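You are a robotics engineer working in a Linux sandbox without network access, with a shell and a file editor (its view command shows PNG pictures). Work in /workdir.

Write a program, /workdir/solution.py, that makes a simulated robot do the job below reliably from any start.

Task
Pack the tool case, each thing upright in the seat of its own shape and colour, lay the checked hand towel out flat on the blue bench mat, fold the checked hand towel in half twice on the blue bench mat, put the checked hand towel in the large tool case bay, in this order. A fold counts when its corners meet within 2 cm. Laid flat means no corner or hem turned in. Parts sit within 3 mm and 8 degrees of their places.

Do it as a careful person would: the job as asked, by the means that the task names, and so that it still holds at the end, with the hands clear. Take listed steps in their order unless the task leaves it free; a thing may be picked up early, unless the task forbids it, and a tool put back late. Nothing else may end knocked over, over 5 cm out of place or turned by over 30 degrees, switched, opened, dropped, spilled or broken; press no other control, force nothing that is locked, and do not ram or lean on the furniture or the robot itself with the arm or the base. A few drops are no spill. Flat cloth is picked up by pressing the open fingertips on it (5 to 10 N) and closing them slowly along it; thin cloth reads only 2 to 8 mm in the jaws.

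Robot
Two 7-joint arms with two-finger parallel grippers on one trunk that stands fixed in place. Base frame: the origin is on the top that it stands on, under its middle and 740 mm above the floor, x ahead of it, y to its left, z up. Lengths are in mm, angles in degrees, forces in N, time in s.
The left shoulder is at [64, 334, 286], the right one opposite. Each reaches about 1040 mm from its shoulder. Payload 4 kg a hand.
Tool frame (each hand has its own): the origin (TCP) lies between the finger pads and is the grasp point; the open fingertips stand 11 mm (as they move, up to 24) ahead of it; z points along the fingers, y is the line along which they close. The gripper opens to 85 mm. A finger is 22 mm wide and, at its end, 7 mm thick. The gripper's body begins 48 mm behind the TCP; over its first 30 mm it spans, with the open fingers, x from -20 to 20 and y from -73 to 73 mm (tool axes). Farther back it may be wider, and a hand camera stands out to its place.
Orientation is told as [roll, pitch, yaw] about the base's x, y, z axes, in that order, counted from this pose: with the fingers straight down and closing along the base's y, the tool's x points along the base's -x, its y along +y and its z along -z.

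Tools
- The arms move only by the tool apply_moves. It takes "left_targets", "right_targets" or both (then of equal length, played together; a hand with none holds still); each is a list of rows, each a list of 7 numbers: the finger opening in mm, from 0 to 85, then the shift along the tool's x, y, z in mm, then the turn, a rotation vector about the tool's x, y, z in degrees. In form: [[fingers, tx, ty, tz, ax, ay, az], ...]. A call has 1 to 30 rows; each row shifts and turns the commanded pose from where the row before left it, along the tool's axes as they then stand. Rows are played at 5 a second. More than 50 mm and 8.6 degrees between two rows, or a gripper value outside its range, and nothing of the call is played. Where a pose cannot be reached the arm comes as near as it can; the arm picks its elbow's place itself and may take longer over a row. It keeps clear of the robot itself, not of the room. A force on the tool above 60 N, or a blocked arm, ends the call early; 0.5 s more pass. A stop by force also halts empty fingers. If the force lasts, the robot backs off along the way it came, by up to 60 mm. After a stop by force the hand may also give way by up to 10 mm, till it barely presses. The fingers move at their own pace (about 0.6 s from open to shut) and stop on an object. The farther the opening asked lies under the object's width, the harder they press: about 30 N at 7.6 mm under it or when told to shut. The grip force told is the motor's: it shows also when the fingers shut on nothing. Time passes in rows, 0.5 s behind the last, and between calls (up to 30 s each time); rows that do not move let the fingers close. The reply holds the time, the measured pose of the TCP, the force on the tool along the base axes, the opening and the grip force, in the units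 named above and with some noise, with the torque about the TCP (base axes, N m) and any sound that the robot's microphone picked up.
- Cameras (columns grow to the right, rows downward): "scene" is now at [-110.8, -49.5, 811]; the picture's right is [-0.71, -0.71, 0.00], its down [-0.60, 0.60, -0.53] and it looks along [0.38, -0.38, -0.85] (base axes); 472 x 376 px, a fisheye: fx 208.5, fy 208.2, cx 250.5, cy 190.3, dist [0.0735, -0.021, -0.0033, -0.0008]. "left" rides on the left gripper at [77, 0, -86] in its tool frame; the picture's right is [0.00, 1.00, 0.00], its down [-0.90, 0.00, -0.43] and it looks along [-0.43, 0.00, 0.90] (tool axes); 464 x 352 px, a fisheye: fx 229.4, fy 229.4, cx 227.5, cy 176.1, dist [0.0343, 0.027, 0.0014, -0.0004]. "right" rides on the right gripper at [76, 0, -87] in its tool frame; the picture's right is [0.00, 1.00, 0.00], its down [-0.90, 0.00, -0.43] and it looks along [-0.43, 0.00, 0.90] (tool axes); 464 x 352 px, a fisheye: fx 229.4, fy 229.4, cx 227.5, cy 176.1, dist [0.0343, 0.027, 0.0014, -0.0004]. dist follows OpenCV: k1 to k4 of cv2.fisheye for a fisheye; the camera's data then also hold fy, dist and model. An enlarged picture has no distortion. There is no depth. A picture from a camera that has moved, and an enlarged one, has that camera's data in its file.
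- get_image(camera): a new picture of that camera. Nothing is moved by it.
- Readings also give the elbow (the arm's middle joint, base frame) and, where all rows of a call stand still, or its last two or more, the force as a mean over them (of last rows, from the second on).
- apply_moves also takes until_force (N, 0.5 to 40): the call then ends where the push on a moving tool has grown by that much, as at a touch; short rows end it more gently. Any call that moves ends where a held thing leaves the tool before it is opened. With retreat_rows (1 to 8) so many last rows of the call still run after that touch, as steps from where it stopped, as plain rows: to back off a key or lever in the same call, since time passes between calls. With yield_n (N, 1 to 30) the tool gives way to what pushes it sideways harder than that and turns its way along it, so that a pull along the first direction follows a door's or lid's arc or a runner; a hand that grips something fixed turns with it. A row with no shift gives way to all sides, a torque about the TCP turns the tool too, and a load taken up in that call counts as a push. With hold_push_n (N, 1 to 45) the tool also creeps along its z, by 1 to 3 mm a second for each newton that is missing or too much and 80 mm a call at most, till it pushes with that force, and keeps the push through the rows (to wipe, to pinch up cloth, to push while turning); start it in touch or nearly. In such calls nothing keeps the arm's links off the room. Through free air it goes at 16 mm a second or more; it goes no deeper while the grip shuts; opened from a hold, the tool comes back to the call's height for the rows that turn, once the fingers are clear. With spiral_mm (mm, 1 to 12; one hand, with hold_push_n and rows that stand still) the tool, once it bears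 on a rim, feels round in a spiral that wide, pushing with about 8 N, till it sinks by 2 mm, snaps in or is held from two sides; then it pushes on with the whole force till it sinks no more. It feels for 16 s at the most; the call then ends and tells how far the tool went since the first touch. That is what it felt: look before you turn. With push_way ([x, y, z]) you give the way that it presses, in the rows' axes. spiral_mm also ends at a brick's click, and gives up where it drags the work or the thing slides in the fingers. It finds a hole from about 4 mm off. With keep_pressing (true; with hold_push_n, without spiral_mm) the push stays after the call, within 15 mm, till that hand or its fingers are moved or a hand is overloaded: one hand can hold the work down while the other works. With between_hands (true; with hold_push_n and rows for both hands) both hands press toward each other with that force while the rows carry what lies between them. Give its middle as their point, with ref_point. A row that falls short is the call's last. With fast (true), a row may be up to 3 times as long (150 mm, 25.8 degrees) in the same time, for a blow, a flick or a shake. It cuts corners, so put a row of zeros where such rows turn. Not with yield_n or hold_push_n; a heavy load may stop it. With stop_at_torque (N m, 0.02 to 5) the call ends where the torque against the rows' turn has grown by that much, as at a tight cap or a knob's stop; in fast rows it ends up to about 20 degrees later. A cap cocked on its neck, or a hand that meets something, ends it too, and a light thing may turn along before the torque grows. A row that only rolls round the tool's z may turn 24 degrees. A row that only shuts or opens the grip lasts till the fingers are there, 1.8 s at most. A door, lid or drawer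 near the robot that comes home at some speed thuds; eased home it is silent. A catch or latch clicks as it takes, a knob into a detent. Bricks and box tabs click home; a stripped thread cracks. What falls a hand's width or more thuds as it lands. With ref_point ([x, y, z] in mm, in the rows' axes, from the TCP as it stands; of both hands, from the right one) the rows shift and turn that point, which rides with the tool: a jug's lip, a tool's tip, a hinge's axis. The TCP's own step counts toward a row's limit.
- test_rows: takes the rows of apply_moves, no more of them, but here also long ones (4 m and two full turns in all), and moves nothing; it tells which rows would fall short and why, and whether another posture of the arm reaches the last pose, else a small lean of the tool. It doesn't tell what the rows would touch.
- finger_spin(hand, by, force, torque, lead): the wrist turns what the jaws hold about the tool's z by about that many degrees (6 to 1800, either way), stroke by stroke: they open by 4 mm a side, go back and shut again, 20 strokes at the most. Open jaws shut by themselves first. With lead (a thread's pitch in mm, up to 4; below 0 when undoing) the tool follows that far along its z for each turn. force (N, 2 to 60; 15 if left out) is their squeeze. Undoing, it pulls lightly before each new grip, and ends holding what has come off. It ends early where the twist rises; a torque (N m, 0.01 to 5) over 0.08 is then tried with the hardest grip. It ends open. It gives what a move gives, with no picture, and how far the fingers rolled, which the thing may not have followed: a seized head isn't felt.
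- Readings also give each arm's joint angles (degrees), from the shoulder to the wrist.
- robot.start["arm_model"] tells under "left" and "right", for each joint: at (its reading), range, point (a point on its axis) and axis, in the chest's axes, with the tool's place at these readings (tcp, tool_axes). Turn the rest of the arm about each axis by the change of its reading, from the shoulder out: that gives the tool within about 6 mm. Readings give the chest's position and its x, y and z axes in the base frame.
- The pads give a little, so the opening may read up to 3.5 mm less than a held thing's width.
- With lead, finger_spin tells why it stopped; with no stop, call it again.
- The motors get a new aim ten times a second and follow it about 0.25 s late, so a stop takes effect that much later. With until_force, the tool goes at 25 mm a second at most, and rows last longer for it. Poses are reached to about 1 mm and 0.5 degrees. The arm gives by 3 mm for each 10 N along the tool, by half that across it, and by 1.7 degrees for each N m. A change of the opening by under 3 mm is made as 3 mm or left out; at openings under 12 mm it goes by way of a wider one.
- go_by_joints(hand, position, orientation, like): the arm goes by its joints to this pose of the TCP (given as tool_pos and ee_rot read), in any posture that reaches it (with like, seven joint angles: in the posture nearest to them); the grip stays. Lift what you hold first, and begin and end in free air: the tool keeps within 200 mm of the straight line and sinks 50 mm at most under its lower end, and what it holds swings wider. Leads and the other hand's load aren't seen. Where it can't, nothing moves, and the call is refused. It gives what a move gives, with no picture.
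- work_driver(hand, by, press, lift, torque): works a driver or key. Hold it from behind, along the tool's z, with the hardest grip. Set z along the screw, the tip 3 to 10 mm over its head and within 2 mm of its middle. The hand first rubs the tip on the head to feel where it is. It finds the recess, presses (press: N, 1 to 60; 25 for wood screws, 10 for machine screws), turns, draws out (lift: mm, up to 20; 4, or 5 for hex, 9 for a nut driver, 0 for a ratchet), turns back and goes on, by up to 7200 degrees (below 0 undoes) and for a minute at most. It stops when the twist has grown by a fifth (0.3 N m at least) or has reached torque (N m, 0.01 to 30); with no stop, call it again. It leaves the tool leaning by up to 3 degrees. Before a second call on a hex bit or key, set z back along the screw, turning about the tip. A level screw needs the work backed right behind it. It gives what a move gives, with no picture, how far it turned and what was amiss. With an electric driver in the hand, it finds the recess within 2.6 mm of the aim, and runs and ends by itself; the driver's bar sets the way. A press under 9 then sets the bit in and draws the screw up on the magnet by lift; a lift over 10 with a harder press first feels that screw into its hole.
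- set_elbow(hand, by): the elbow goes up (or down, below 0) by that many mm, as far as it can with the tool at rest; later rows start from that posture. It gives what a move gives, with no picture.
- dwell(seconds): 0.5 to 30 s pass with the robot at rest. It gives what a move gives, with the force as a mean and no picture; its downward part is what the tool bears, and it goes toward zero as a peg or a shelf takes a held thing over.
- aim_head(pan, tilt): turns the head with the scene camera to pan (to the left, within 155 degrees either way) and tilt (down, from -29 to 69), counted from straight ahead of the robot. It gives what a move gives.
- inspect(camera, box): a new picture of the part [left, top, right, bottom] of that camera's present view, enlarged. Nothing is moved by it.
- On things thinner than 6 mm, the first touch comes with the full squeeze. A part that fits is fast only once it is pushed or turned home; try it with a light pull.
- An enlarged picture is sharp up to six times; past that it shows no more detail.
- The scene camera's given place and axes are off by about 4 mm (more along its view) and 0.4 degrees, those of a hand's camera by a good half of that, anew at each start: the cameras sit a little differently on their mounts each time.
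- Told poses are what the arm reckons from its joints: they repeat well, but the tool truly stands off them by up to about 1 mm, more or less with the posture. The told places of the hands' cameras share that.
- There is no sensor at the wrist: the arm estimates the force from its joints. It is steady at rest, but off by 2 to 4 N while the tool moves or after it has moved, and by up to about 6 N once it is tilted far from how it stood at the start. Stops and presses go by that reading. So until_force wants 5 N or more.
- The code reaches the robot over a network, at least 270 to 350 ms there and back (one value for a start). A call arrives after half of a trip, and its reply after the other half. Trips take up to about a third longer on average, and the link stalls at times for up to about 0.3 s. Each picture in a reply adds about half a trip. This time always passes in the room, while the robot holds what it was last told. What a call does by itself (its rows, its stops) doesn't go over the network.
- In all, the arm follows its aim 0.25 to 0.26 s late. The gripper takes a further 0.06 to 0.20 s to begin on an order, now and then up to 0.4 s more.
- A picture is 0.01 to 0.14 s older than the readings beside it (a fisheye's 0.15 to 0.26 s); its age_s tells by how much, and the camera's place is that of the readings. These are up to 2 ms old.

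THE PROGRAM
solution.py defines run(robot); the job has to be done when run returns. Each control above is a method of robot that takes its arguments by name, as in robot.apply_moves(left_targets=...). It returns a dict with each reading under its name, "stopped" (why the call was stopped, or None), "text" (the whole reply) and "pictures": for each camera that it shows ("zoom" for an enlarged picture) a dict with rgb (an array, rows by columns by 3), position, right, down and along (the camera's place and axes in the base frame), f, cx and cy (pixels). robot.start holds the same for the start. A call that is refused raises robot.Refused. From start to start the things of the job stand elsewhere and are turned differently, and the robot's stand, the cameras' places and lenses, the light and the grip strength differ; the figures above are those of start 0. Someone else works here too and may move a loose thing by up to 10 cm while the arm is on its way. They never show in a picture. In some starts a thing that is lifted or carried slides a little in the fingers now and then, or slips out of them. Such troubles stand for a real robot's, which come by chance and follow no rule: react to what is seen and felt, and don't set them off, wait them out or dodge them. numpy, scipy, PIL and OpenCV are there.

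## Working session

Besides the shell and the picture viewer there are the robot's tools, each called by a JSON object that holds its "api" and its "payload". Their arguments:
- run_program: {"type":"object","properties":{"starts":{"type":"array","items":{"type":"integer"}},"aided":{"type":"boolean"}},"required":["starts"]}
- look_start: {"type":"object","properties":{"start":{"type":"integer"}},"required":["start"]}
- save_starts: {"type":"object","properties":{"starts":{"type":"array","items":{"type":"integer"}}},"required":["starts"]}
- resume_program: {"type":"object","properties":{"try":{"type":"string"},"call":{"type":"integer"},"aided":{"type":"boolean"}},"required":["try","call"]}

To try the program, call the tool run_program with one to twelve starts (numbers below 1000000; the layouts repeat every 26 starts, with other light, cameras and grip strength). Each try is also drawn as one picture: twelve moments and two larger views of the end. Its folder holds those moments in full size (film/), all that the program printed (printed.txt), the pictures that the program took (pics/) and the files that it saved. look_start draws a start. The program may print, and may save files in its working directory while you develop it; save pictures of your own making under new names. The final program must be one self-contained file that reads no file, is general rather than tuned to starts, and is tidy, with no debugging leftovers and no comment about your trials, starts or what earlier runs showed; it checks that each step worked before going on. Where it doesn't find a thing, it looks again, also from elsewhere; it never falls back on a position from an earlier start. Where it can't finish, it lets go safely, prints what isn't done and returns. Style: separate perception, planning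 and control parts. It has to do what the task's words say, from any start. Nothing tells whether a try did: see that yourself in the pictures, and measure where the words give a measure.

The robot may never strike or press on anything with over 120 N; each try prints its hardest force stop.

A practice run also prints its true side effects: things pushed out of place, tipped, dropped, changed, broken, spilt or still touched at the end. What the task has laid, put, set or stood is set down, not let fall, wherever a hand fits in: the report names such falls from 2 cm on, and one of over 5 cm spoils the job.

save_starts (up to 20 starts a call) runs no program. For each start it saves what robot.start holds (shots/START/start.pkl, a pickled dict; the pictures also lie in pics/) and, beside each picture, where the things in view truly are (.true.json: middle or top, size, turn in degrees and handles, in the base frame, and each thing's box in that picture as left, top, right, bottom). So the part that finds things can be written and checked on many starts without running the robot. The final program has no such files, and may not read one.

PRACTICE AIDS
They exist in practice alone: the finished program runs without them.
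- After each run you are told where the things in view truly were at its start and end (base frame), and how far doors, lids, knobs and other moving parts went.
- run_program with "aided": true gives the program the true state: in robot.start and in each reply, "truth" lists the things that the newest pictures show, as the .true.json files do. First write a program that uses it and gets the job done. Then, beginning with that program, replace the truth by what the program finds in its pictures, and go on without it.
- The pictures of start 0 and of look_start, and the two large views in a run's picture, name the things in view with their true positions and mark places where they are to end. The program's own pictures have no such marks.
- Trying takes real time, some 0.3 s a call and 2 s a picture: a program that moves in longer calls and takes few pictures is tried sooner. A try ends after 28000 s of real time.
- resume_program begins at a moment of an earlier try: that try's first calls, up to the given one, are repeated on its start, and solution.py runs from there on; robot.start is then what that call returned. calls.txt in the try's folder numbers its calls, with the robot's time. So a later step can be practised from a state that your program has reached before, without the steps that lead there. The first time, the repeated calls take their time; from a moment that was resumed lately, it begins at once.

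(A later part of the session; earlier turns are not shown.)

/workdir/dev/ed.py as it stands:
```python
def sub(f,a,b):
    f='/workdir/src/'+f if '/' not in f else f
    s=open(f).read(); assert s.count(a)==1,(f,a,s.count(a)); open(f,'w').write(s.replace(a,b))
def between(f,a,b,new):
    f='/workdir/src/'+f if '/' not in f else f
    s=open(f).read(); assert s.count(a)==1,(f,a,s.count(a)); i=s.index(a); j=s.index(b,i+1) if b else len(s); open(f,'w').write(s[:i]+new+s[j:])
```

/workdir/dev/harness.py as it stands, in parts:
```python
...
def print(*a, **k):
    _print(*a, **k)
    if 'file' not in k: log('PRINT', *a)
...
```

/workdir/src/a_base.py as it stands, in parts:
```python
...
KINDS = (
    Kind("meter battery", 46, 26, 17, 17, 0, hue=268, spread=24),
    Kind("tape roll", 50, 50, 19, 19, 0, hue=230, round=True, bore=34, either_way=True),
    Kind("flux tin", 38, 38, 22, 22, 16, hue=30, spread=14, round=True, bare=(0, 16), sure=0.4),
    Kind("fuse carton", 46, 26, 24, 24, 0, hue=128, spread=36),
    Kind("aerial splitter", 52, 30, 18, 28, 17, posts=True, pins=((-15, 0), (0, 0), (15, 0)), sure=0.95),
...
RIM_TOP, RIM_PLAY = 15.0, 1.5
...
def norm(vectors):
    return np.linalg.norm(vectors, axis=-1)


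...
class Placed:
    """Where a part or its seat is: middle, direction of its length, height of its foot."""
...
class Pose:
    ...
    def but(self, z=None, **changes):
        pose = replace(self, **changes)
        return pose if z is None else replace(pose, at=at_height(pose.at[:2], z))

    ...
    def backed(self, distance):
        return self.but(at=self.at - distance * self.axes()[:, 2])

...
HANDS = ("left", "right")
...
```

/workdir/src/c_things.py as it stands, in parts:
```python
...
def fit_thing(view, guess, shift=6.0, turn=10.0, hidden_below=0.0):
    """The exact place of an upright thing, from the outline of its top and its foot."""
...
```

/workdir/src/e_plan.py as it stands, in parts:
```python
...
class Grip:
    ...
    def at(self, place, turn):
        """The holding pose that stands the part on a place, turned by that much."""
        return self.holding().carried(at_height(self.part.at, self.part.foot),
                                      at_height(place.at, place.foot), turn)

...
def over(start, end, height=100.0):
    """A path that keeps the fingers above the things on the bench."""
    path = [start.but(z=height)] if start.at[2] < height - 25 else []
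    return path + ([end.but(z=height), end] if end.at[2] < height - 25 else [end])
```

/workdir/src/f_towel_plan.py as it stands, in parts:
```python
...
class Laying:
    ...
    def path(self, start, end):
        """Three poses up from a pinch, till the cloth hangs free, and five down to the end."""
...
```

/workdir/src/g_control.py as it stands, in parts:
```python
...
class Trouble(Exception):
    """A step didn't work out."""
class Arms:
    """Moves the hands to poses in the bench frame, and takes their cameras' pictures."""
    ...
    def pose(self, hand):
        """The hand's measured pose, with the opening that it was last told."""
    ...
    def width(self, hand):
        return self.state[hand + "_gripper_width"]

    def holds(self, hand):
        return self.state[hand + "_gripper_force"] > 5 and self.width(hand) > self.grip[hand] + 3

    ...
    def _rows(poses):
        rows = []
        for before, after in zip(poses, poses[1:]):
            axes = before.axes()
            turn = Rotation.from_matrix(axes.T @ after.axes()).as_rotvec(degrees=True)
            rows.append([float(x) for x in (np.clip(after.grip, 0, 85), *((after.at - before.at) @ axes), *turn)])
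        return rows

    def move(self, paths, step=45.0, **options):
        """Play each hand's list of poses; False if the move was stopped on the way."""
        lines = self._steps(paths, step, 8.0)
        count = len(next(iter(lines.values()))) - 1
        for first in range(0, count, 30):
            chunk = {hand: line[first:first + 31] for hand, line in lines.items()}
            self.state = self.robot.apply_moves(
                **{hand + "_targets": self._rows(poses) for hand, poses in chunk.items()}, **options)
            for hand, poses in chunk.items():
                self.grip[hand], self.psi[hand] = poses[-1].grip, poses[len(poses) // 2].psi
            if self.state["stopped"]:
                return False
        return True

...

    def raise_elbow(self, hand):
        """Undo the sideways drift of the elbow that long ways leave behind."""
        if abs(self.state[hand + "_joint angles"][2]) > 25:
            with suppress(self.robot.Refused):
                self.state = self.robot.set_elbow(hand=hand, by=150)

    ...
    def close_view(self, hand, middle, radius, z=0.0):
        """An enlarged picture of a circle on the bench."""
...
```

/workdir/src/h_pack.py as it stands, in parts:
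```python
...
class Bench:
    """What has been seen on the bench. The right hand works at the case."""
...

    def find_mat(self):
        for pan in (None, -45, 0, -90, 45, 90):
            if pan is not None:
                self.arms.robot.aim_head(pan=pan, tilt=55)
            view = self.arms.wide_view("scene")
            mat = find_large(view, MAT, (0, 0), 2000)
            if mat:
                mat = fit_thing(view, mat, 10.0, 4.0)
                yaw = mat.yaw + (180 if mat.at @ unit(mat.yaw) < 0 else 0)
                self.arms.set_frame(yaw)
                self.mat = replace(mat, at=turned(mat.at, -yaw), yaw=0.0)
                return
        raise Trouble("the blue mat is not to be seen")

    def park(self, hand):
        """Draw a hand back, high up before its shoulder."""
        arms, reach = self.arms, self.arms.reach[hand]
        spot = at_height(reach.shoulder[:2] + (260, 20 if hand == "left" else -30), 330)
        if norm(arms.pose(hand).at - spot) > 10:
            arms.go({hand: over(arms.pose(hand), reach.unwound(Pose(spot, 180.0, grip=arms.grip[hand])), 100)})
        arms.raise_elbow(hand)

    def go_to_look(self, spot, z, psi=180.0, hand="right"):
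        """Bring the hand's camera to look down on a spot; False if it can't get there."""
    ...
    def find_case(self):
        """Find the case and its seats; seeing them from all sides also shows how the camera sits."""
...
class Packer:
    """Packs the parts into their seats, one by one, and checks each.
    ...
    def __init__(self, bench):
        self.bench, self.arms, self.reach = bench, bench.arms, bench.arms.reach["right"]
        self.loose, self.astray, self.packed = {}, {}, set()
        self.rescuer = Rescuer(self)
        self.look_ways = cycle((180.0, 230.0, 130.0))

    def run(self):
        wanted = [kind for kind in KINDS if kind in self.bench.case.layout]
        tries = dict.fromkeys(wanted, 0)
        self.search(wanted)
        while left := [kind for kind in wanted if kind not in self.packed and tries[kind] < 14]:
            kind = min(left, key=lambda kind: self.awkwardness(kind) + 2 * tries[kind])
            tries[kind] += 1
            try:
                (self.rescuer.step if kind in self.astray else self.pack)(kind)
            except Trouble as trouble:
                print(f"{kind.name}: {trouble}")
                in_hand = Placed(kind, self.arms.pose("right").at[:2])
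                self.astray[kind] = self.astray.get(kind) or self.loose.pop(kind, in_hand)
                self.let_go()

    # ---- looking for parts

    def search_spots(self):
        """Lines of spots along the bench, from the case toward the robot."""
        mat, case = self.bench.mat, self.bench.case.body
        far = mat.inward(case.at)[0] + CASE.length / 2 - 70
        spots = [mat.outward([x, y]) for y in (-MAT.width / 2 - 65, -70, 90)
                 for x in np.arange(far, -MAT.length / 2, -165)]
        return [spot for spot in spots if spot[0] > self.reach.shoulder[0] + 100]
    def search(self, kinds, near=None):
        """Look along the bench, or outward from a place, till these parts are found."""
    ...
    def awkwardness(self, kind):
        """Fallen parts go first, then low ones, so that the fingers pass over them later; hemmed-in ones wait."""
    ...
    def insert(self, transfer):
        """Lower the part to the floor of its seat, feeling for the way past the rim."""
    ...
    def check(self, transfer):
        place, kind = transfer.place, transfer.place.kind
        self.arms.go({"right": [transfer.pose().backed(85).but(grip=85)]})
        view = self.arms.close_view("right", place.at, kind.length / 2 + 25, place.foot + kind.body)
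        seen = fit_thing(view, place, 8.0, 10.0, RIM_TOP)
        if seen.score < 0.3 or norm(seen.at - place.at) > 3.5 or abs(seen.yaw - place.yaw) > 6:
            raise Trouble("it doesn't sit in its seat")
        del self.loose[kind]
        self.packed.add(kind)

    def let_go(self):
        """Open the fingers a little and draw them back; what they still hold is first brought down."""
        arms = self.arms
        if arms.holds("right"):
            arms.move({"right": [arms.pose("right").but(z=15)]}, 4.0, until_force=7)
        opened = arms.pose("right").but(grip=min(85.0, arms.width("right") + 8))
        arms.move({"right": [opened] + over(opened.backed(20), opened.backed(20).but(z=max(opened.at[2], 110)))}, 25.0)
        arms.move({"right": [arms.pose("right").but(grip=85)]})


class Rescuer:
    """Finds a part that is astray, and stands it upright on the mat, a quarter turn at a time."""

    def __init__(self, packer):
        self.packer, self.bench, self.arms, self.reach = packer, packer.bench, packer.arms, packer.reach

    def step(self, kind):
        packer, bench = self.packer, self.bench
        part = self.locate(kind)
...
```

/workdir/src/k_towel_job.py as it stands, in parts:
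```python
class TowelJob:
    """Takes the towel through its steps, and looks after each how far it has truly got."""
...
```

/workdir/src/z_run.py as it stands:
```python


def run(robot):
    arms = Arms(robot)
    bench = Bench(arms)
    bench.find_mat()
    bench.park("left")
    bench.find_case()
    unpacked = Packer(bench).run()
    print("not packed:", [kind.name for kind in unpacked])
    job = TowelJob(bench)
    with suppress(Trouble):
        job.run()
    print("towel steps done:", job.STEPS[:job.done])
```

```bash
cd /workdir && cat src/e_righting.py src/e_plan.py && cat dev/towel_trace.py
```

```text
# =============================================================================
# Planning: getting a fallen part back on its foot
# =============================================================================

@dataclass(eq=False)
class Righting:
    """A grip on a tumbled part, and the pose that sets it down in a better attitude."""
    pick: Pose
    width: float
    put: Pose
    after: Tumbled
    cost: float


def floor_gap(pose, floors):
    """How far the fingertips stay above what they stand over."""
    tips = pose.at + np.vstack(hand_solids(pose.grip)[:4:2]) @ pose.axes().T
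    below = [np.where(floor.beyond(tips[:, :2]) < 2, floor.kind.height, 0.0) for floor in floors]
    return (tips[:, 2] - np.max(below, 0)).min()


def closing_ways(part):
    """The fairly level directions along which the fingers can close on a part, in its own axes, with its width."""
    kind, up = part.kind, part.axes[2]
    if kind.round:
        ways = [(at_height(unit(heading(up[:2]) + turn), 0), kind.width) for turn in range(0, 360, 30)]
    else:
        ways = [(sign * np.eye(3)[i], width) for i, width in enumerate((kind.length, kind.width)) for sign in (-1, 1)]
    if not kind.posts:
        ways += [(sign * np.eye(3)[2], kind.body) for sign in (-1, 1)]
    return [(way, width) for way, width in ways if width <= 70 and abs(up @ way) < 0.65]


def picks(part, things, floors, reach):
    """Open poses at a tumbled part, each with the width between the fingers and a cost."""
    points, normals, _ = skin(part.kind)
    for way, width in closing_ways(part):
        across, face = part.axes @ way, normals @ way > 0.9 * norm(normals)
        down = across * across[2] - [0, 0, 1]
        for lean in (0, -18, 18, -36, 36, -45, 45, -54, 54):
            fingers = Rotation.from_rotvec(lean * across, degrees=True).apply(down / norm(down))
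            axes = np.column_stack([np.cross(across, fingers), across, fingers])
            x, _, z = (points[face] @ part.axes.T @ axes).T
            for side, less in product((0, -7, 7), (0, 4, 8, 12)):
                pose = reach.unwound(Pose.by_axes(part.middle + axes @ [side, 0, 8 - tip_reach(width)], axes, width))
                back = less + min(floor_gap(pose, floors) - 1.5, 0) / fingers[2]
                pose = pose.backed(back)
                held = norm(normals[face])[(np.abs(x - side) < 11) & (z < 8 - back)].sum()
                cost = arm_cost(reach, pose) + (norm(pose.lean) / 45) ** 2 + abs(side) / 7 + 4 * tight(held, 300) ** 2
                if held < 70 or cost == np.inf:
                    continue
                for play in (7.0, 4.0):
                    pose = pose.but(grip=min(85.0, width + 2 * play))
                    gap = min(clearance(pose.backed(away), things) for away in (0, 25))
                    if gap >= 3.0:
                        break
                if gap >= 1.0:
                    yield pose, width, cost + 4 * tight(min(gap, play), 6) ** 2


def rests(part, pick, spot):
    """The steady attitudes in which a part can be set on a spot from this grip, with level jaws."""
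    across, fingers = (part.axes.T @ pick.axes())[:, 1:].T
    if not part.kind.round:
        ups = [sign * axis for axis in np.eye(3) for sign in (-1, 1) if abs(axis @ across) < 0.5]
    elif abs(across[2]) < 0.5:
        ups = [sign * axis for axis in (np.eye(3)[2], np.cross(across, np.eye(3)[2])) for sign in (-1, 1)]
    else:
        ups = [-fingers]
    for up in ups:
        if up @ fingers < -0.5:
            axes = np.array([np.cross(across, up), across, up])
            yield Tumbled(part.kind, at_height(spot.at, spot.foot - (creases(part.kind)[0] @ up).min()), axes)


def work_left(part):
    """What it still takes to get a part upright from a steady attitude; tall ones may topple, too."""
    turns = round(part.tilt() / 90)
    ungrippable = part.kind.length > 70 and abs(part.axes[2, 1]) > 0.5
    return 10 * (turns + 1.5 * ungrippable) + part.middle[2] / 10


def rightings(part, spot, things, floors, reach):
    """Ways to bring a tumbled part to a free spot, and as near to upright as one grip allows; the best first."""
    def put_pose(pick, after):
        turn = after.axes @ part.axes.T
        return reach.unwound(Pose.by_axes(after.middle + turn @ (pick.at - part.middle), turn @ pick.axes(), pick.grip))

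    rough = []
    for pick, width, cost in picks(part, things, floors, reach):
        for after in rests(part, pick, spot):
            put = put_pose(pick.but(grip=width), after)
            if floor_gap(put, floors) >= 1.5 and clearance(put, []) >= 0:
                rough.append(Righting(pick, width, put, after, cost + (norm(put.lean) / 45) ** 2 + work_left(after)))
    found = []
    inward = unit(heading(reach.shoulder[:2] - spot.at))
    for way in sorted(rough, key=lambda way: way.cost)[:40]:
        for turn in range(0, 360, 30):
            after = replace(way.after, axes=about_z(turn) @ way.after.axes)
            put = put_pose(way.pick.but(grip=way.width - 10), after)
            cost = way.cost + arm_cost(reach, put) + abs(put.psi - way.pick.psi) / 200 + 3 * max(0, after.axes[:2, 2] @ inward)
            if cost < np.inf and clearance(put.but(grip=way.width + 10), things) >= 0:
                found.append(replace(way, put=put, after=after, cost=cost))
    return sorted(found, key=lambda way: way.cost)


def righting_path(part, way, things):
    """From the grip straight up, over to the spot while the part turns, and down to just above it."""
    line = part.middle[:2] + np.outer(np.linspace(0, 1, 20), way.after.middle[:2] - part.middle[:2])
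    below = [thing.foot + thing.kind.height for thing in things if thing.beyond(line).min() < 130]
    height = max(below + [MAT.height]) + 8 + np.hypot(part.kind.length, part.kind.height) / 2
    return [way.pick.but(grip=way.put.grip).shifted(z=max(height - part.middle[2], 10)),
            way.put.shifted(z=height - way.after.middle[2]), way.put.shifted(z=10)]


def shoving(part, things, toward, reach):
    """For a part that leaves no room for the fingers: the closed hand on its top, and a shift that frees it."""
    points = part.points()

    def room(shift):
        gaps = [min(thing.beyond(points[:, :2] + share * shift).min() for thing in things) for share in (0.3, 1.0)]
        return min(gaps[0], 8) + min(gaps[1], 25) + shift @ unit(heading(toward - part.middle[:2])) / 15

    poses = [reach.eased(reach.unwound(Pose.by_tips(part.middle[:2], points[:, 2].max() + 4, psi)))
             for psi in np.arange(0.0, 360.0, 30.0)]
    return (min(poses, key=lambda pose: arm_cost(reach, pose) - min(clearance(pose, things), 10)),
            max(35 * unit(np.arange(0.0, 360.0, 30.0)), key=room))


# =============================================================================
# Planning: reach, room for the fingers, and grips on the parts
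# =============================================================================

class Reach:
    """A quick guess of what an arm reaches, from its shoulder, its links and its wrist."""

    def __init__(self, model, chest_position, chest_axes):
        points = np.array(model["point"], float)
        self.shoulder = chest_position + chest_axes @ np.r_[points[0, :2], points[1, 2]]
        self.hand_length = norm(np.array(model["tcp"]) - points[5])
        upper, fore = norm(points[3] - points[1]), norm(points[5] - points[3])
        self.longest = upper + fore
        self.shortest = np.sqrt(upper ** 2 + fore ** 2 + 2 * upper * fore * unit(model["range"][3][1])[0])

    def wrist(self, pose):
        return pose.backed(self.hand_length).at - self.shoulder

    def spare(self, pose):
        """How far the wrist stays from the nearest and farthest that it can be."""
        distance = norm(self.wrist(pose))
        return min(distance - self.shortest, self.longest - distance)

    def winding(self, pose):
        """The last joint's angle, about; it stops short of half a turn either way."""
        return pose.psi - 180 - heading(self.wrist(pose))

    def unwound(self, pose):
        return pose.but(psi=pose.psi - 360 * np.round(self.winding(pose) / 360))

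    def eased(self, pose, spare=25.0):
        """The pose with as little more lean as brings it well into reach."""
        outward = unit(heading(pose.at[:2] - self.shoulder[:2]))
        far = norm(self.wrist(pose)) > (self.shortest + self.longest) / 2
        for lean in np.arange(0.0, 50.0, 2.0):
            eased = pose.but(lean=pose.lean + outward * (lean if far else -lean))
            if self.spare(eased) >= spare:
                break
        return eased


@lru_cache(maxsize=64)
def hand_solids(opening):
    """Points round each pad, each finger's links, the gripper's body and the camera, in the tool's axes."""
    def finger(side, rises):
        return np.array([(x * (11 if rise < 35 else 20), side * (opening / 2 + out), tip_reach(opening) - rise)
                         for rise in rises for x in (-1, 0, 1) for out in (0, np.interp(rise, (15, 48), (7.5, 31)))])

    def across(*places):
        return np.array([(x, y, z) for x, z in places for y in (-35, 0, 35)], float)

    return ([finger(side, rises) for side in (-1, 1) for rises in ((0, 8, 15), (15, 23, 31, 40, 48, 62))]
            + [across((-20, -48), (20, -48), (-38, -80), (38, -80)), across((60, -70), (92, -80))])


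def clearance(pose, things):
    """The least gap between the hand and upright things, and between its body and the bench."""
    local = np.vstack(hand_solids(pose.grip))
    points = pose.at + local @ pose.axes().T
    least = points[local[:, 2] < -20, 2].min() - MAT.height - 5
    for thing in things:
        beside, above = thing.beyond(points[:, :2]), points[:, 2] - thing.foot - thing.kind.height
        least = min(least, np.maximum(beside, above).min())
    return least


@dataclass(eq=False)
class Grip:
    """A way to take a part: the hand's pose at it, open, and the part's width between the fingers."""
    part: Placed
    pose: Pose
    width: float
    cost: float = 0.0

    def holding(self):
        return self.pose.but(grip=self.width - 10.0)

    def at(self, place, turn):
        """The holding pose that stands the part on a place, turned by that much."""
        return self.holding().carried(at_height(self.part.at, self.part.foot),
                                      at_height(place.at, place.foot), turn)

    def moved_to(self, part):
        turn = 0.0 if part.kind.round else wrap(part.yaw - self.part.yaw, 180)
        return replace(self, part=part, pose=self.at(part, turn).but(grip=self.pose.grip))


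@dataclass(eq=False)
class Transfer:
    """A grip, and the place and turn with which the part is set down."""
    grip: Grip
    place: Placed
    turn: float
    cost: float
    seated: bool

    def pose(self):
        return self.grip.at(self.place, self.turn)


def tight(gap, wanted):
    return max(0.0, wanted - gap) / wanted


def arm_cost(reach, pose):
    """What speaks against a pose; infinite where the arm would not get there."""
    spare, winding = min(reach.spare(pose), reach.spare(pose.shifted(z=50))), abs(reach.winding(pose))
    if spare < 5 or winding > 168:
        return np.inf
    return 3 * tight(spare, 35) ** 2 + 2 * ramp(winding, 120, 168) + winding / 400


def grips(part, things, reach):
    """Ways to take a part with the pads flat on its sides, the best first."""
    kind = part.kind
    if kind.round:
        sides = [(psi, kind.width) for psi in np.arange(0.0, 360.0, 15.0)]
    else:
        sides = [(part.yaw + quarter * 90, kind.length if quarter % 2 else kind.width) for quarter in range(4)]
    found = []
    for psi, width in sides:
        if width > 70:
            continue
        tip_height = np.clip(kind.body - 10, 8.5, 11.5)
        for lean in (0, -10, 10, -20, 20, -32, 32, -45, -55):
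            upright = Pose(np.zeros(3), psi, lean * unit(psi))
            fingers, dip = upright.axes()[:, 2], 11 * abs(unit(lean)[1])
            tip = at_height(part.at + 8 * fingers[:2], part.foot + tip_height + dip * (1 - ramp(abs(lean), 0, 150)))
            pose = reach.unwound(upright.but(at=tip - tip_reach(width) * fingers))
            cost = arm_cost(reach, pose) + (lean / 30) ** 2 + 0.3 * (width > kind.width)
            if cost == np.inf:
                continue
            for play in (7.0, 5.0, 3.5):
                pose = pose.but(grip=min(85.0, width + 2 * play))
                gap = clearance(pose, things)
                if gap >= play:
                    break
            if gap >= 1.0:
                found.append(Grip(part, pose, width, cost + 5 * tight(min(gap, play), 6) ** 2))
    return sorted(found, key=lambda grip: grip.cost)


def transfers(ways, place, things, reach, seated):
    """Ways to stand a part on a place with one of these grips, the best first."""
    found = []
    for grip in ways[:24]:
        part = grip.part
        turns = np.arange(-180.0, 181.0, 15.0) if part.kind.round else \
            wrap(place.yaw - part.yaw, 180) + np.array([-180.0, 0.0, 180.0])
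        rated = [(arm_cost(reach, grip.at(place, turn)) + abs(turn) / 300, turn) for turn in turns]
        for cost, turn in sorted(pair for pair in rated if pair[0] < np.inf)[:8]:
            gap = clearance(grip.at(place, turn).but(grip=grip.width + 6), things)
            if gap >= 1.0:
                found.append(Transfer(grip, place, turn, grip.cost + cost + 4 * tight(gap, 6) ** 2, seated))
    return sorted(found, key=lambda transfer: transfer.cost)


def carry_path(transfer, things):
    """From the lift to a hover from which the camera looks straight down on the place, past the part."""
    grip, part, place = transfer.grip, transfer.grip.part, transfer.place
    ahead = unit(transfer.pose().psi) * (part.kind.length / 2 + 36)
    shares = np.linspace(0, 1, 3 + int(abs(transfer.turn) / 25))
    line = part.at + np.outer(np.linspace(0, 1, 30), place.at + ahead - part.at)
    below = [thing.foot + thing.kind.height for thing in things
             if thing.beyond(line).min() < part.kind.length / 2 + 40]
    height = max(below + [MAT.height + 10]) + 9
    return [grip.at(Placed(part.kind, part.at + share * (place.at + ahead - part.at), foot=height),
                    share * transfer.turn) for share in shares]


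def over(start, end, height=100.0):
    """A path that keeps the fingers above the things on the bench."""
    path = [start.but(z=height)] if start.at[2] < height - 25 else []
    return path + ([end.but(z=height), end] if end.at[2] < height - 25 else [end])
SHOW_TOWEL[0]=True
trace('plan',lambda o:f"{o[0].name} worth {o[0].worth:.2f} "+' '.join(f"{p.at} s{p.tip.sure:.1f} dtrue {norm(tr('checked hand towel')[:,:2]-p.tip.at).min() if TRUTH else -1:.0f}" for p in o[0].pinches if p.tip)+f" body {o[0].body}",Spreader)
trace('look',lambda c:f"spread {c.spread:.2f} flat {c.lies_flat()} rect {np.hstack(rectangle(c.outline))}",TowelHands)
trace('correction',lambda s:s,TowelHands)
def resumed(robot):
    s0=pickle.load(open(f'/workdir/shots/{START%26}/start.pkl','rb'))
    robot.start=dict(robot.r.dwell(seconds=.5),arm_model=s0['arm_model'])
    arms=Arms(robot); arms.set_frame(-45.); bench=Bench(arms)
    for h in HANDS: arms.grip[h]=min(85.,arms.width(h)) if arms.state[h+'_gripper_force']<1.5 else 0.
    bench.mat=Placed(MAT,np.array([425.,44.5])); bench.case=Case(Placed(CASE,np.array([840.,15.6])),{KINDS[0]:Placed(KINDS[0],np.array([950.,0]))})
    return arms,bench
def corners_now(tag=''):
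    if not TRUTH: return log('CORNERS',tag)
    c=tr('checked hand towel'); t=TRUTH['checked hand towel']; d=norm(c[:,None]-c[None]); d2=norm(c[:,None,:2]-c[None,:,:2]); near=d<70
    log('CORNERS',tag,np.round(c).astype(int).tolist(),f"gap3 {d[near].max():.0f} gap2 {d2[near].max():.0f} open {t['lies_open']} top {t['top_z']}")
trace('sighted',lambda s:s.edge,TowelHands)
trace('slide',lambda s:'',Spreader)
def rel(tag):
    if TRUTH.get('checked hand towel'): log('AT',tag,np.round(tr('checked hand towel')).astype(int).tolist(),[(_A[0].width(h),round(_A[0].state[h+'_gripper_force'])) for h in HANDS])
def _after(name):
    f=getattr(TowelHands,name)
    def _w(s,*a,**k):
        try: return f(s,*a,**k)
        finally:
            g=sys._getframe(1); names=[]
            while g: names.append(g.f_code.co_name); g=g.f_back
            w=[n for n in names if n in('fold_lengthwise','fold_across','stow')]
            if w: rel(w[0][-6:]+' '+name)
    setattr(TowelHands,name,_w)
for _n in('pinch','gather','carry','release'): _after(_n)
def side_view(H,at,psi,r=110,z=10,h='right'):
    arms=H.arms
    p=arms.reach[h].unwound(Pose(at_height(at-150*unit(psi),95),psi,30*unit(psi),85))
    if arms.can({h:over(arms.pose(h),p)}): arms.go({h:over(arms.pose(h),p)}); arms.close_view(h,at,r,z)
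def pairs(tag,body):
    """offset of the upper corner from the lower one: outward, sideways(+u or +v), dz"""
    c=tr('checked hand towel'); d=norm(c[:,None]-c[None])+np.eye(4)*999; o=[]
    for i in np.argsort(c[:,0]):
        j=np.argmin(d[i])
        if (i,j) not in o and (j,i) not in o: o.append((i,j))
    log('PAIRS',tag,[(int(i),int(j),np.round(c[i]).astype(int).tolist(),np.round(c[j]-c[i]).astype(int).tolist()) for i,j in o],'top',TRUTH['checked hand towel']['top_z'])
def scene_snap(arms,at,r=130,z=10):
    if not hasattr(arms,'sv'): arms.sv=arms._view(arms.robot.get_image(camera='scene')['pictures']['scene'],'scene')
    px=arms.sv.pixels(at_height(at+r*unit(np.arange(0,360,45.)),z)); c=px.mean(0); s=max(np.ptp(px,axis=0).max(),60)/2
    arms.robot.inspect(camera='scene',box=[int(x) for x in (*(c-s),*(c+s))])
def pat(H,spots,psi,o=70,f=8):
    arms=H.arms
    P={h:arms.reach[h].eased(arms.reach[h].unwound(Pose(at_height(a,MAT.height+tip_reach(o)+6),psi,grip=o)),12) for h,a in spots.items()}
    arms.go({h:[p.shifted(z=35)] for h,p in P.items()})
    arms.move({h:[p.shifted(z=-4)] for h,p in P.items()},8.,until_force=f)
    arms.go({h:[p.shifted(z=35)] for h,p in P.items()})
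def profile(H,at):
    arms=H.arms; p=arms.reach['left'].unwound(Pose(at_height(at-[55,0],110),0.,30*ALONG,85))
    if arms.can({'left':[p]}): arms.go({'left':[p]}); arms.close_view('left',at,75,10)
```

```bash
cd /workdir && python3 - <<'E'
import sys; sys.path.insert(0,'dev')
from ed import *
f='src/g_control.py'
sub(f,'''            self.state = self.robot.apply_moves(
                **{hand + "_targets": self._rows(poses) for hand, poses in chunk.items()}, **options)
''','''            try:
                self.state = self.robot.apply_moves(
                    **{hand + "_targets": self._rows(poses) for hand, poses in chunk.items()}, **options)
            except self.robot.Refused as refusal:
                raise Trouble(f"a move was refused: {refusal}")
''')
sub(f,'''    def raise_elbow(self, hand):''','''    def let_go(self, hand):
        """Open the fingers a little and draw them back; what they still hold is first brought down."""
        if self.holds(hand):
            self.move({hand: [self.pose(hand).but(z=15)]}, 4.0, until_force=7)
        opened = self.pose(hand).but(grip=min(85.0, self.width(hand) + 8))
        back = opened.backed(20)
        self.move({hand: [opened] + over(back, back.but(z=max(opened.at[2], 110)))}, 25.0)
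        self.move({hand: [self.pose(hand).but(grip=85)]})

    def raise_elbow(self, hand):''')
f='src/h_pack.py'
between(f,'''    def let_go(self):''','''class Rescuer:''','''    def review(self):
        """Look over the packed parts from two sides; one that is not seen in its seat is astray."""
        bench = self.bench
        doubtful = [bench.case.seat(kind) for kind in self.packed]
        middle = np.mean([bench.case.seat(kind).at for kind in bench.case.layout], 0)
        for offset, psi in (((-25, 60), 190), ((-25, -60), 170)):
            if doubtful and bench.go_to_look(middle + offset, 110, psi):
                view = self.arms.close_view("right", middle + offset, 120, RIM_TOP)
                doubtful = [seat for seat in doubtful if not sits_in(view, seat)]
        for seat in doubtful:
            self.packed.remove(seat.kind)
            self.astray[seat.kind] = seat


''')
sub(f,'''        seen = fit_thing(view, place, 8.0, 10.0, RIM_TOP)
        if seen.score < 0.3 or norm(seen.at - place.at) > 3.5 or abs(seen.yaw - place.yaw) > 6:
            raise''','''        if not sits_in(view, place):
            raise''')
between(f,'''    def run(self):
        wanted''','''    # ---- looking for parts''','''    def run(self):
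        self.search([kind for kind in self.unpacked() if kind not in self.astray])
        self.pack_all()
        self.review()
        self.pack_all()

    def unpacked(self):
        return [kind for kind in KINDS if kind in self.bench.case.layout and kind not in self.packed]

    def pack_all(self):
        while left := [kind for kind in self.unpacked() if self.tries[kind] < 14]:
            kind = min(left, key=lambda kind: self.awkwardness(kind) + 2 * self.tries[kind])
            self.tries[kind] += 1
            try:
                (self.rescuer.step if kind in self.astray else self.pack)(kind)
            except Trouble as trouble:
                print(f"{kind.name}: {trouble}")
                in_hand = Placed(kind, self.arms.pose("right").at[:2])
                self.astray[kind] = self.astray.get(kind) or self.loose.pop(kind, in_hand)
                self.arms.let_go("right")

''')
sub(f,'''        self.rescuer = Rescuer(self)
''','''        self.tries = dict.fromkeys(KINDS, 0)
        self.rescuer = Rescuer(self)
''')
sub(f,'''    def find_mat(self):''','''    def survey(self):
        if not self.mat:
            self.find_mat()
        self.park("left")
        self.find_case()

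    def find_mat(self):''')
open('src/z_run.py','w').write('''

# =============================================================================
# The job as a whole
# =============================================================================

def persist(arms, step):
    """Try a step up to three times, with the hands drawn back in between; tells whether it came to its end."""
    for _ in range(3):
        try:
            step()
            return True
        except (Trouble, arms.robot.Refused) as trouble:
            print(trouble)
        for hand in HANDS:
            with suppress(Trouble):
                arms.let_go(hand)
    return False


def run(robot):
    arms = Arms(robot)
    bench = Bench(arms)
    if not persist(arms, bench.survey):
        print("Not done: the case is not packed, and the towel is not laid flat, folded or put in the bay.")
        return
    packer, towel = Packer(bench), TowelJob(bench)
    persist(arms, packer.run)
    persist(arms, towel.run)
    undone = [f"the {kind.name} is not packed" for kind in packer.unpacked()]
    undone += [f"the towel is not {step}" for step in towel.STEPS[towel.done:]]
    print(f"Not done: {'; '.join(undone)}." if undone else "The case is packed, and the folded towel lies in its bay.")
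''')
E
cat src/c_things.py | sed -n 1,247p; cat dev/ed.py
```

```text
# =============================================================================
# Perception: mat, case, seats and parts
# =============================================================================

def gold(plan):
    return hue_likeness(plan.rgb, 51, 13, saturation(plan.view.bench).item() + 0.2)


def likeness(plan, kind):
    """0 to 1 for each cell of a plan: how much it has the colour of this kind of thing."""
    rgb, bench = plan.blur(plan.rgb, max(0.7, plan.step * 0.6)), plan.view.bench
    light = brightness(rgb) - brightness(bench)
    if kind is CASE:
        return ramp(light, -0.45, -0.7) * ramp(np.abs(chroma(rgb)[..., 0] + 0.08), 0.4, 0.28)
    if kind.hue is None:
        cooler = chroma(bench)[..., 0] - chroma(rgb)[..., 0]
        pale = ramp(cooler, 0.015, 0.06) * ramp(saturation(rgb), 0.32, 0.24) * ramp(light, -0.85, -0.55)
        return np.maximum(pale, gold(plan)) if kind.posts else pale
    if 10 < kind.hue < 60:  # bench and floor are warm, too
        like = hue_likeness(rgb, kind.hue, kind.spread, saturation(bench).item() + 0.24 - 0.11 * ramp(rgb.max(-1), 225, 250))
        return like * ramp(light, -0.5, -0.3) if kind.hue < 35 else like
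    glare = ramp(light, -0.6, -0.3)
    return hue_likeness(rgb, kind.hue, kind.spread, 0.32 - 0.17 * glare * (kind.hue < 300))


def edge_channels(plan, kind):
    colour, light = (0.08, 0.15) if kind.hue is None else (np.float32([0.3, 0.2]), 1.5)
    return np.dstack([chroma(plan.rgb) / colour, brightness(plan.rgb) / light])


def matches(plan, inside, kind, count, edges=None):
    """The places where a footprint is best filled with `inside`, ringed by the rest and lined by edges."""
    ring_width = max(6.0, 0.08 * kind.width)
    reach = int((np.hypot(kind.length, kind.width) / 2 + ring_width) / plan.step) + 1
    cells = plan.step * np.stack(np.meshgrid(*[np.arange(-reach, reach + 1)] * 2), -1)
    inside = np.where(plan.seen, inside, 0.3).astype(np.float32)
    ways = edges.ways() if edges else ()

    def swept(image, kernel):
        return cv2.filter2D(image, -1, kernel.astype(np.float32), borderType=cv2.BORDER_CONSTANT)

    best, best_yaw = np.full(inside.shape, -np.inf), np.zeros(inside.shape)
    for yaw in [0.0] if kind.round else np.arange(0.0, 180.0, 10.0 if kind in KINDS else 5.0):
        beyond = Placed(kind, np.zeros(2), yaw).beyond(cells)
        core, ring = beyond < 0, (beyond > 1) & (beyond < 1 + ring_width)
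        score = swept(inside, core / core.sum() - ring / ring.sum())
        if edges:
            line = np.abs(beyond) < plan.step / 2
            double = unit(2 * heading(np.dstack(np.gradient(beyond)[::-1]))) * (line / line.sum())[..., None]
            score = score / 2 + swept(ways[0], double[..., 0]) + swept(ways[1], double[..., 1])
        best_yaw[score > best] = yaw
        best = np.maximum(best, score)
    found = []
    for _ in range(count):
        cell = np.unravel_index(np.argmax(best), best.shape)
        if best[cell] < 0.25:
            break
        found.append(Placed(kind, plan.grid[cell], best_yaw[cell], score=float(best[cell])))
        best[norm(plan.grid - plan.grid[cell]) < kind.width] = -np.inf
    return found


def fit_outline(coarse, fine, guess, edge_points, shift, turn):
    """Move a guess until the edges that it should show lie on a plan's edges."""
    points, normals = outline(guess.kind)
    pose = np.r_[guess.at, guess.yaw]
    turn = 0 if guess.kind.round else turn
    for edges, reach in ((coarse, 1.0), (fine, 0.2)):

        def score(poses):
            ways = turned(normals, poses[:, 2:])
            ring = poses[:, None, :2] + turned(points, poses[:, 2:])
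            return np.mean([edges.across(shown, ways).mean(-1) for shown in edge_points(ring, ways)], 0)

        pose, value = best_pose(score, pose, shift * reach, turn * reach)
    return replace(guess, at=pose[:2], yaw=pose[2], score=value)


def fit_thing(view, guess, shift=6.0, turn=10.0, hidden_below=0.0):
    """The exact place of an upright thing, from the outline of its top and its foot."""
    kind = guess.kind
    top, low = guess.foot + kind.body, max(guess.foot + kind.coloured_from, hidden_below)
    step = max(0.5, kind.length / 300)
    plan = Plan(view, guess.at, np.hypot(kind.length, kind.width) + 2 * shift + 50, top, step)

    def edge_points(ring, ways):
        facing = np.sum((view.position[:2] - ring) * ways, -1) > 0
        if kind.hue is None:
            return ring, plan.where(ring, np.where(facing, max(guess.foot, hidden_below), top))
        return (plan.where(ring, np.where(facing, low, top)),)

    channels, sigma = edge_channels(plan, kind), 1.4 * step
    coarse, fine = Edges(plan, channels, max(sigma, shift / 4)), Edges(plan, channels, sigma)
    return fit_outline(coarse, fine, guess, edge_points, shift, turn)


def colour_score(view, part):
    """How well a part's top has its colour and its surroundings don't: 0 to 1."""
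    kind = part.kind
    plan = Plan(view, part.at, kind.length + 50, part.foot + kind.body, 1.5)
    like, beyond = likeness(plan, kind), part.beyond(plan.grid)
    glaring = np.median(plan.rgb[beyond < 0].min(-1)) > 238  # then gold looks white
    if kind.hue is not None:
        like = plan.bridged(like, 0.75 * kind.width)
    elif kind.posts != (0.03 < gold(plan)[beyond < 0].mean() < 0.35) and not (kind.posts and glaring):
        return 0.0
    around = like[(beyond > 3) & (beyond < 12)].mean()
    return max(0.0, like[beyond < -1].mean() - (0.3 if kind.hue is None else 0.8) * around)


def find_part(view, kind, middle, size, foot_at, ruled_out=lambda part: False):
    """The best sight of this part in a stretch of the bench, or None."""
    plan = Plan(view, middle, size, foot_at(middle) + kind.body, 2.0)
    inside, edges = likeness(plan, kind), None
    if kind.hue is None:
        edges = Edges(plan, edge_channels(plan, kind), 2.0)
    else:
        inside = plan.bridged(inside, 0.75 * kind.width)
    best = None
    for rough in matches(plan, inside, kind, 4, edges):
        rough.foot = foot_at(rough.at)
        if not view.shows(at_height(rough.outward(outline(kind, 16)[0]), plan.z)).all():
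            continue
        if colour_score(view, rough) < 0.2:
            continue
        part = fit_thing(view, rough, shift=8.0, turn=12.0)
        part.score = np.sqrt(part.score * colour_score(view, part))
        sure = part.score > (0.6 if kind.hue is None else 0.48)
        if sure and not ruled_out(part) and (best is None or part.score > best.score):
            best = part
    return best


def find_large(view, kind, middle, size):
    """The mat or the case, roughly, from a wide picture."""
    plan = Plan(view, middle, size, kind.height * 0.7, 6.0)
    inside = likeness(plan, kind)
    if kind is CASE:
        bodies = plan.blobs(plan.closed((inside > 0.3) & plan.seen, 18), kind.length * kind.width / 3)
        inside = sum((plan.filled(body) for body in bodies), np.zeros_like(inside))
    found = matches(plan, inside, kind, 1)
    return found[0] if found and found[0].score > 0.45 else None


def fit_seat(view, guess, shift=4.0, turn=4.0):
    """The exact place of an empty seat, from its coloured patch; the rim hides a little of it."""
    plan = Plan(view, guess.at, guess.kind.length * 1.2 + 2 * shift + 20, CASE_FLOOR, 0.5)

    def edge_points(ring, ways):
        patch, rim = ring + 0.4 * ways, plan.where(ring + RIM_PLAY * ways, RIM_TOP)
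        hidden = np.sum((rim - patch) * ways, -1, keepdims=True) < 0
        return (np.where(hidden, rim, patch),)

    shade, beyond = np.log(plan.rgb + 12), guess.beyond(plan.grid)
    floor = np.median(shade[(beyond > 3) & (beyond < 10)], 0)
    contrast = np.median(shade[beyond < -4], 0) - floor
    way = contrast - (0 if guess.kind.hue is None else 0.8 * contrast.mean())
    patch = (shade - floor) @ way / max(contrast @ way, 0.1)
    coarse, fine = Edges(plan, 3 * ramp(patch, 0.3, 0.9), max(1.0, shift / 3)), Edges(plan, 2 * patch, 0.7)
    return replace(fit_outline(coarse, fine, guess, edge_points, shift, turn), foot=CASE_FLOOR)


def shows_seat(view, seat):
    return view.shows(at_height(seat.outward(outline(seat.kind, 24)[0]), CASE_FLOOR)).all()


def find_seats(view, body):
    """The empty seats that this view shows inside the case's body, by their colours and sizes."""
    plan = Plan(view, body.at, CASE.length + 90, CASE_FLOOR, 2.0)
    light, free = brightness(plan.rgb), body.beyond(plan.grid) < 5
    if not np.any(free & plan.seen):
        return {}
    lifted = light - np.median(light[free & plan.seen])
    pale = ramp(lifted, 0.35, 0.6) * ramp(saturation(plan.rgb), 0.35, 0.25)
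    seats = {}
    for kind in sorted(KINDS, key=lambda kind: (kind.hue is None, -kind.length)):
        colour = pale if kind.hue is None else hue_likeness(plan.rgb, kind.hue, max(16, kind.spread), 0.3)
        for rough in matches(plan, free * colour, kind, 1):
            if rough.score > 0.6 and shows_seat(view, rough):
                seats[kind] = fit_seat(view, rough, 4.0, 8.0)
                free &= seats[kind].beyond(plan.grid) > 2
    return seats


def mount_error(sights):
    """How the camera sits off its told place, and the seats' middles, from several views of them.

    sights is a list of (view, seats). The error is a shift and a turn in the camera's axes.
    """
    kinds = [kind for kind in KINDS if any(kind in seats for _, seats in sights)]

    def middles(error):
        found = {kind: [] for kind in kinds}
        for view, seats in sights:
            moved = view.corrected(error)
            for kind, seat in seats.items():
                ray = moved.axes @ view.axes.T @ (at_height(seat.at, CASE_FLOOR) - view.position)
                found[kind].append((moved.position + ray * (CASE_FLOOR - moved.position[2]) / ray[2])[:2])
        return {kind: np.array(points) for kind, points in found.items()}

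    def misfit(error):
        scatter = [(points - points.mean(0)).ravel() / 0.4 for points in middles(error).values()]
        return np.concatenate(scatter + [error[:3] / 2.5, error[3:] / 0.25])

    error = least_squares(misfit, np.zeros(6), loss="soft_l1", f_scale=1.5).x
    return error, {kind: np.median(points, 0) for kind, points in middles(error).items()}


class Case:
    """The tool case and its seats; its own first axis runs from the large bay to the seats."""

    def __init__(self, body, seats):
        toward_seats = body.inward(np.mean([seat.at for seat in seats.values()], 0))[0]
        self.body = replace(body, yaw=wrap(body.yaw + (180 if toward_seats < 0 else 0)))
        self.layout = {kind: (self.body.inward(seat.at), 90 * round((seat.yaw - body.yaw) / 90))
                       for kind, seat in seats.items()}

    def seat(self, kind):
        at, yaw = self.layout[kind]
        return Placed(kind, self.body.outward(at), self.body.yaw + yaw, CASE_FLOOR)

    def follow(self, seen):
        """Take the case to be where these seats, or the parts in them, are seen."""
        known, found = (np.array([place.at for place in places]) for places in
                        ([self.seat(place.kind) for place in seen], seen))
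        a, b = known - known.mean(0), found - found.mean(0)
        turn = heading(np.array([np.sum(a * b) + 2000, np.sum(a[:, 0] * b[:, 1] - a[:, 1] * b[:, 0])]))
        at = found.mean(0) + turned(self.body.at - known.mean(0), turn)
        self.body = replace(self.body, at=at, yaw=self.body.yaw + turn)

    def bay_middle(self):
        return self.body.outward([CASE_WALL + (BAY_LENGTH - CASE.length) / 2, 0])

    def floors(self):
        """The case's floor, and the seats' rims as one slab."""
        rims = Kind("rims", CASE.length - BAY_LENGTH - 2 * CASE_WALL, CASE.width, RIM_TOP, RIM_TOP, 0)
        return [replace(self.body, kind=replace(CASE, height=CASE_FLOOR), foot=0.0),
                Placed(rims, self.body.outward([(CASE.length - rims.length) / 2, 0]), self.body.yaw)]

    def walls(self):
        side = Kind("wall", CASE.length, CASE_WALL, CASE.height, CASE.height, 0)
        end = replace(side, length=CASE_WALL, width=CASE.width)
        x, y = (CASE.length - CASE_WALL) / 2, (CASE.width - CASE_WALL) / 2
        places = ((side, 0, y), (side, 0, -y), (end, x, 0), (end, -x, 0), (end, BAY_LENGTH + CASE_WALL - x, 0))
        return [Placed(kind, self.body.outward([x, y]), self.body.yaw) for kind, x, y in places]
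def sub(f,a,b):
    f='/workdir/src/'+f if '/' not in f else f
    s=open(f).read(); assert s.count(a)==1,(f,a,s.count(a)); open(f,'w').write(s.replace(a,b))
def between(f,a,b,new):
    f='/workdir/src/'+f if '/' not in f else f
    s=open(f).read(); assert s.count(a)==1,(f,a,s.count(a)); i=s.index(a); j=s.index(b,i+1) if b else len(s); open(f,'w').write(s[:i]+new+s[j:])
```

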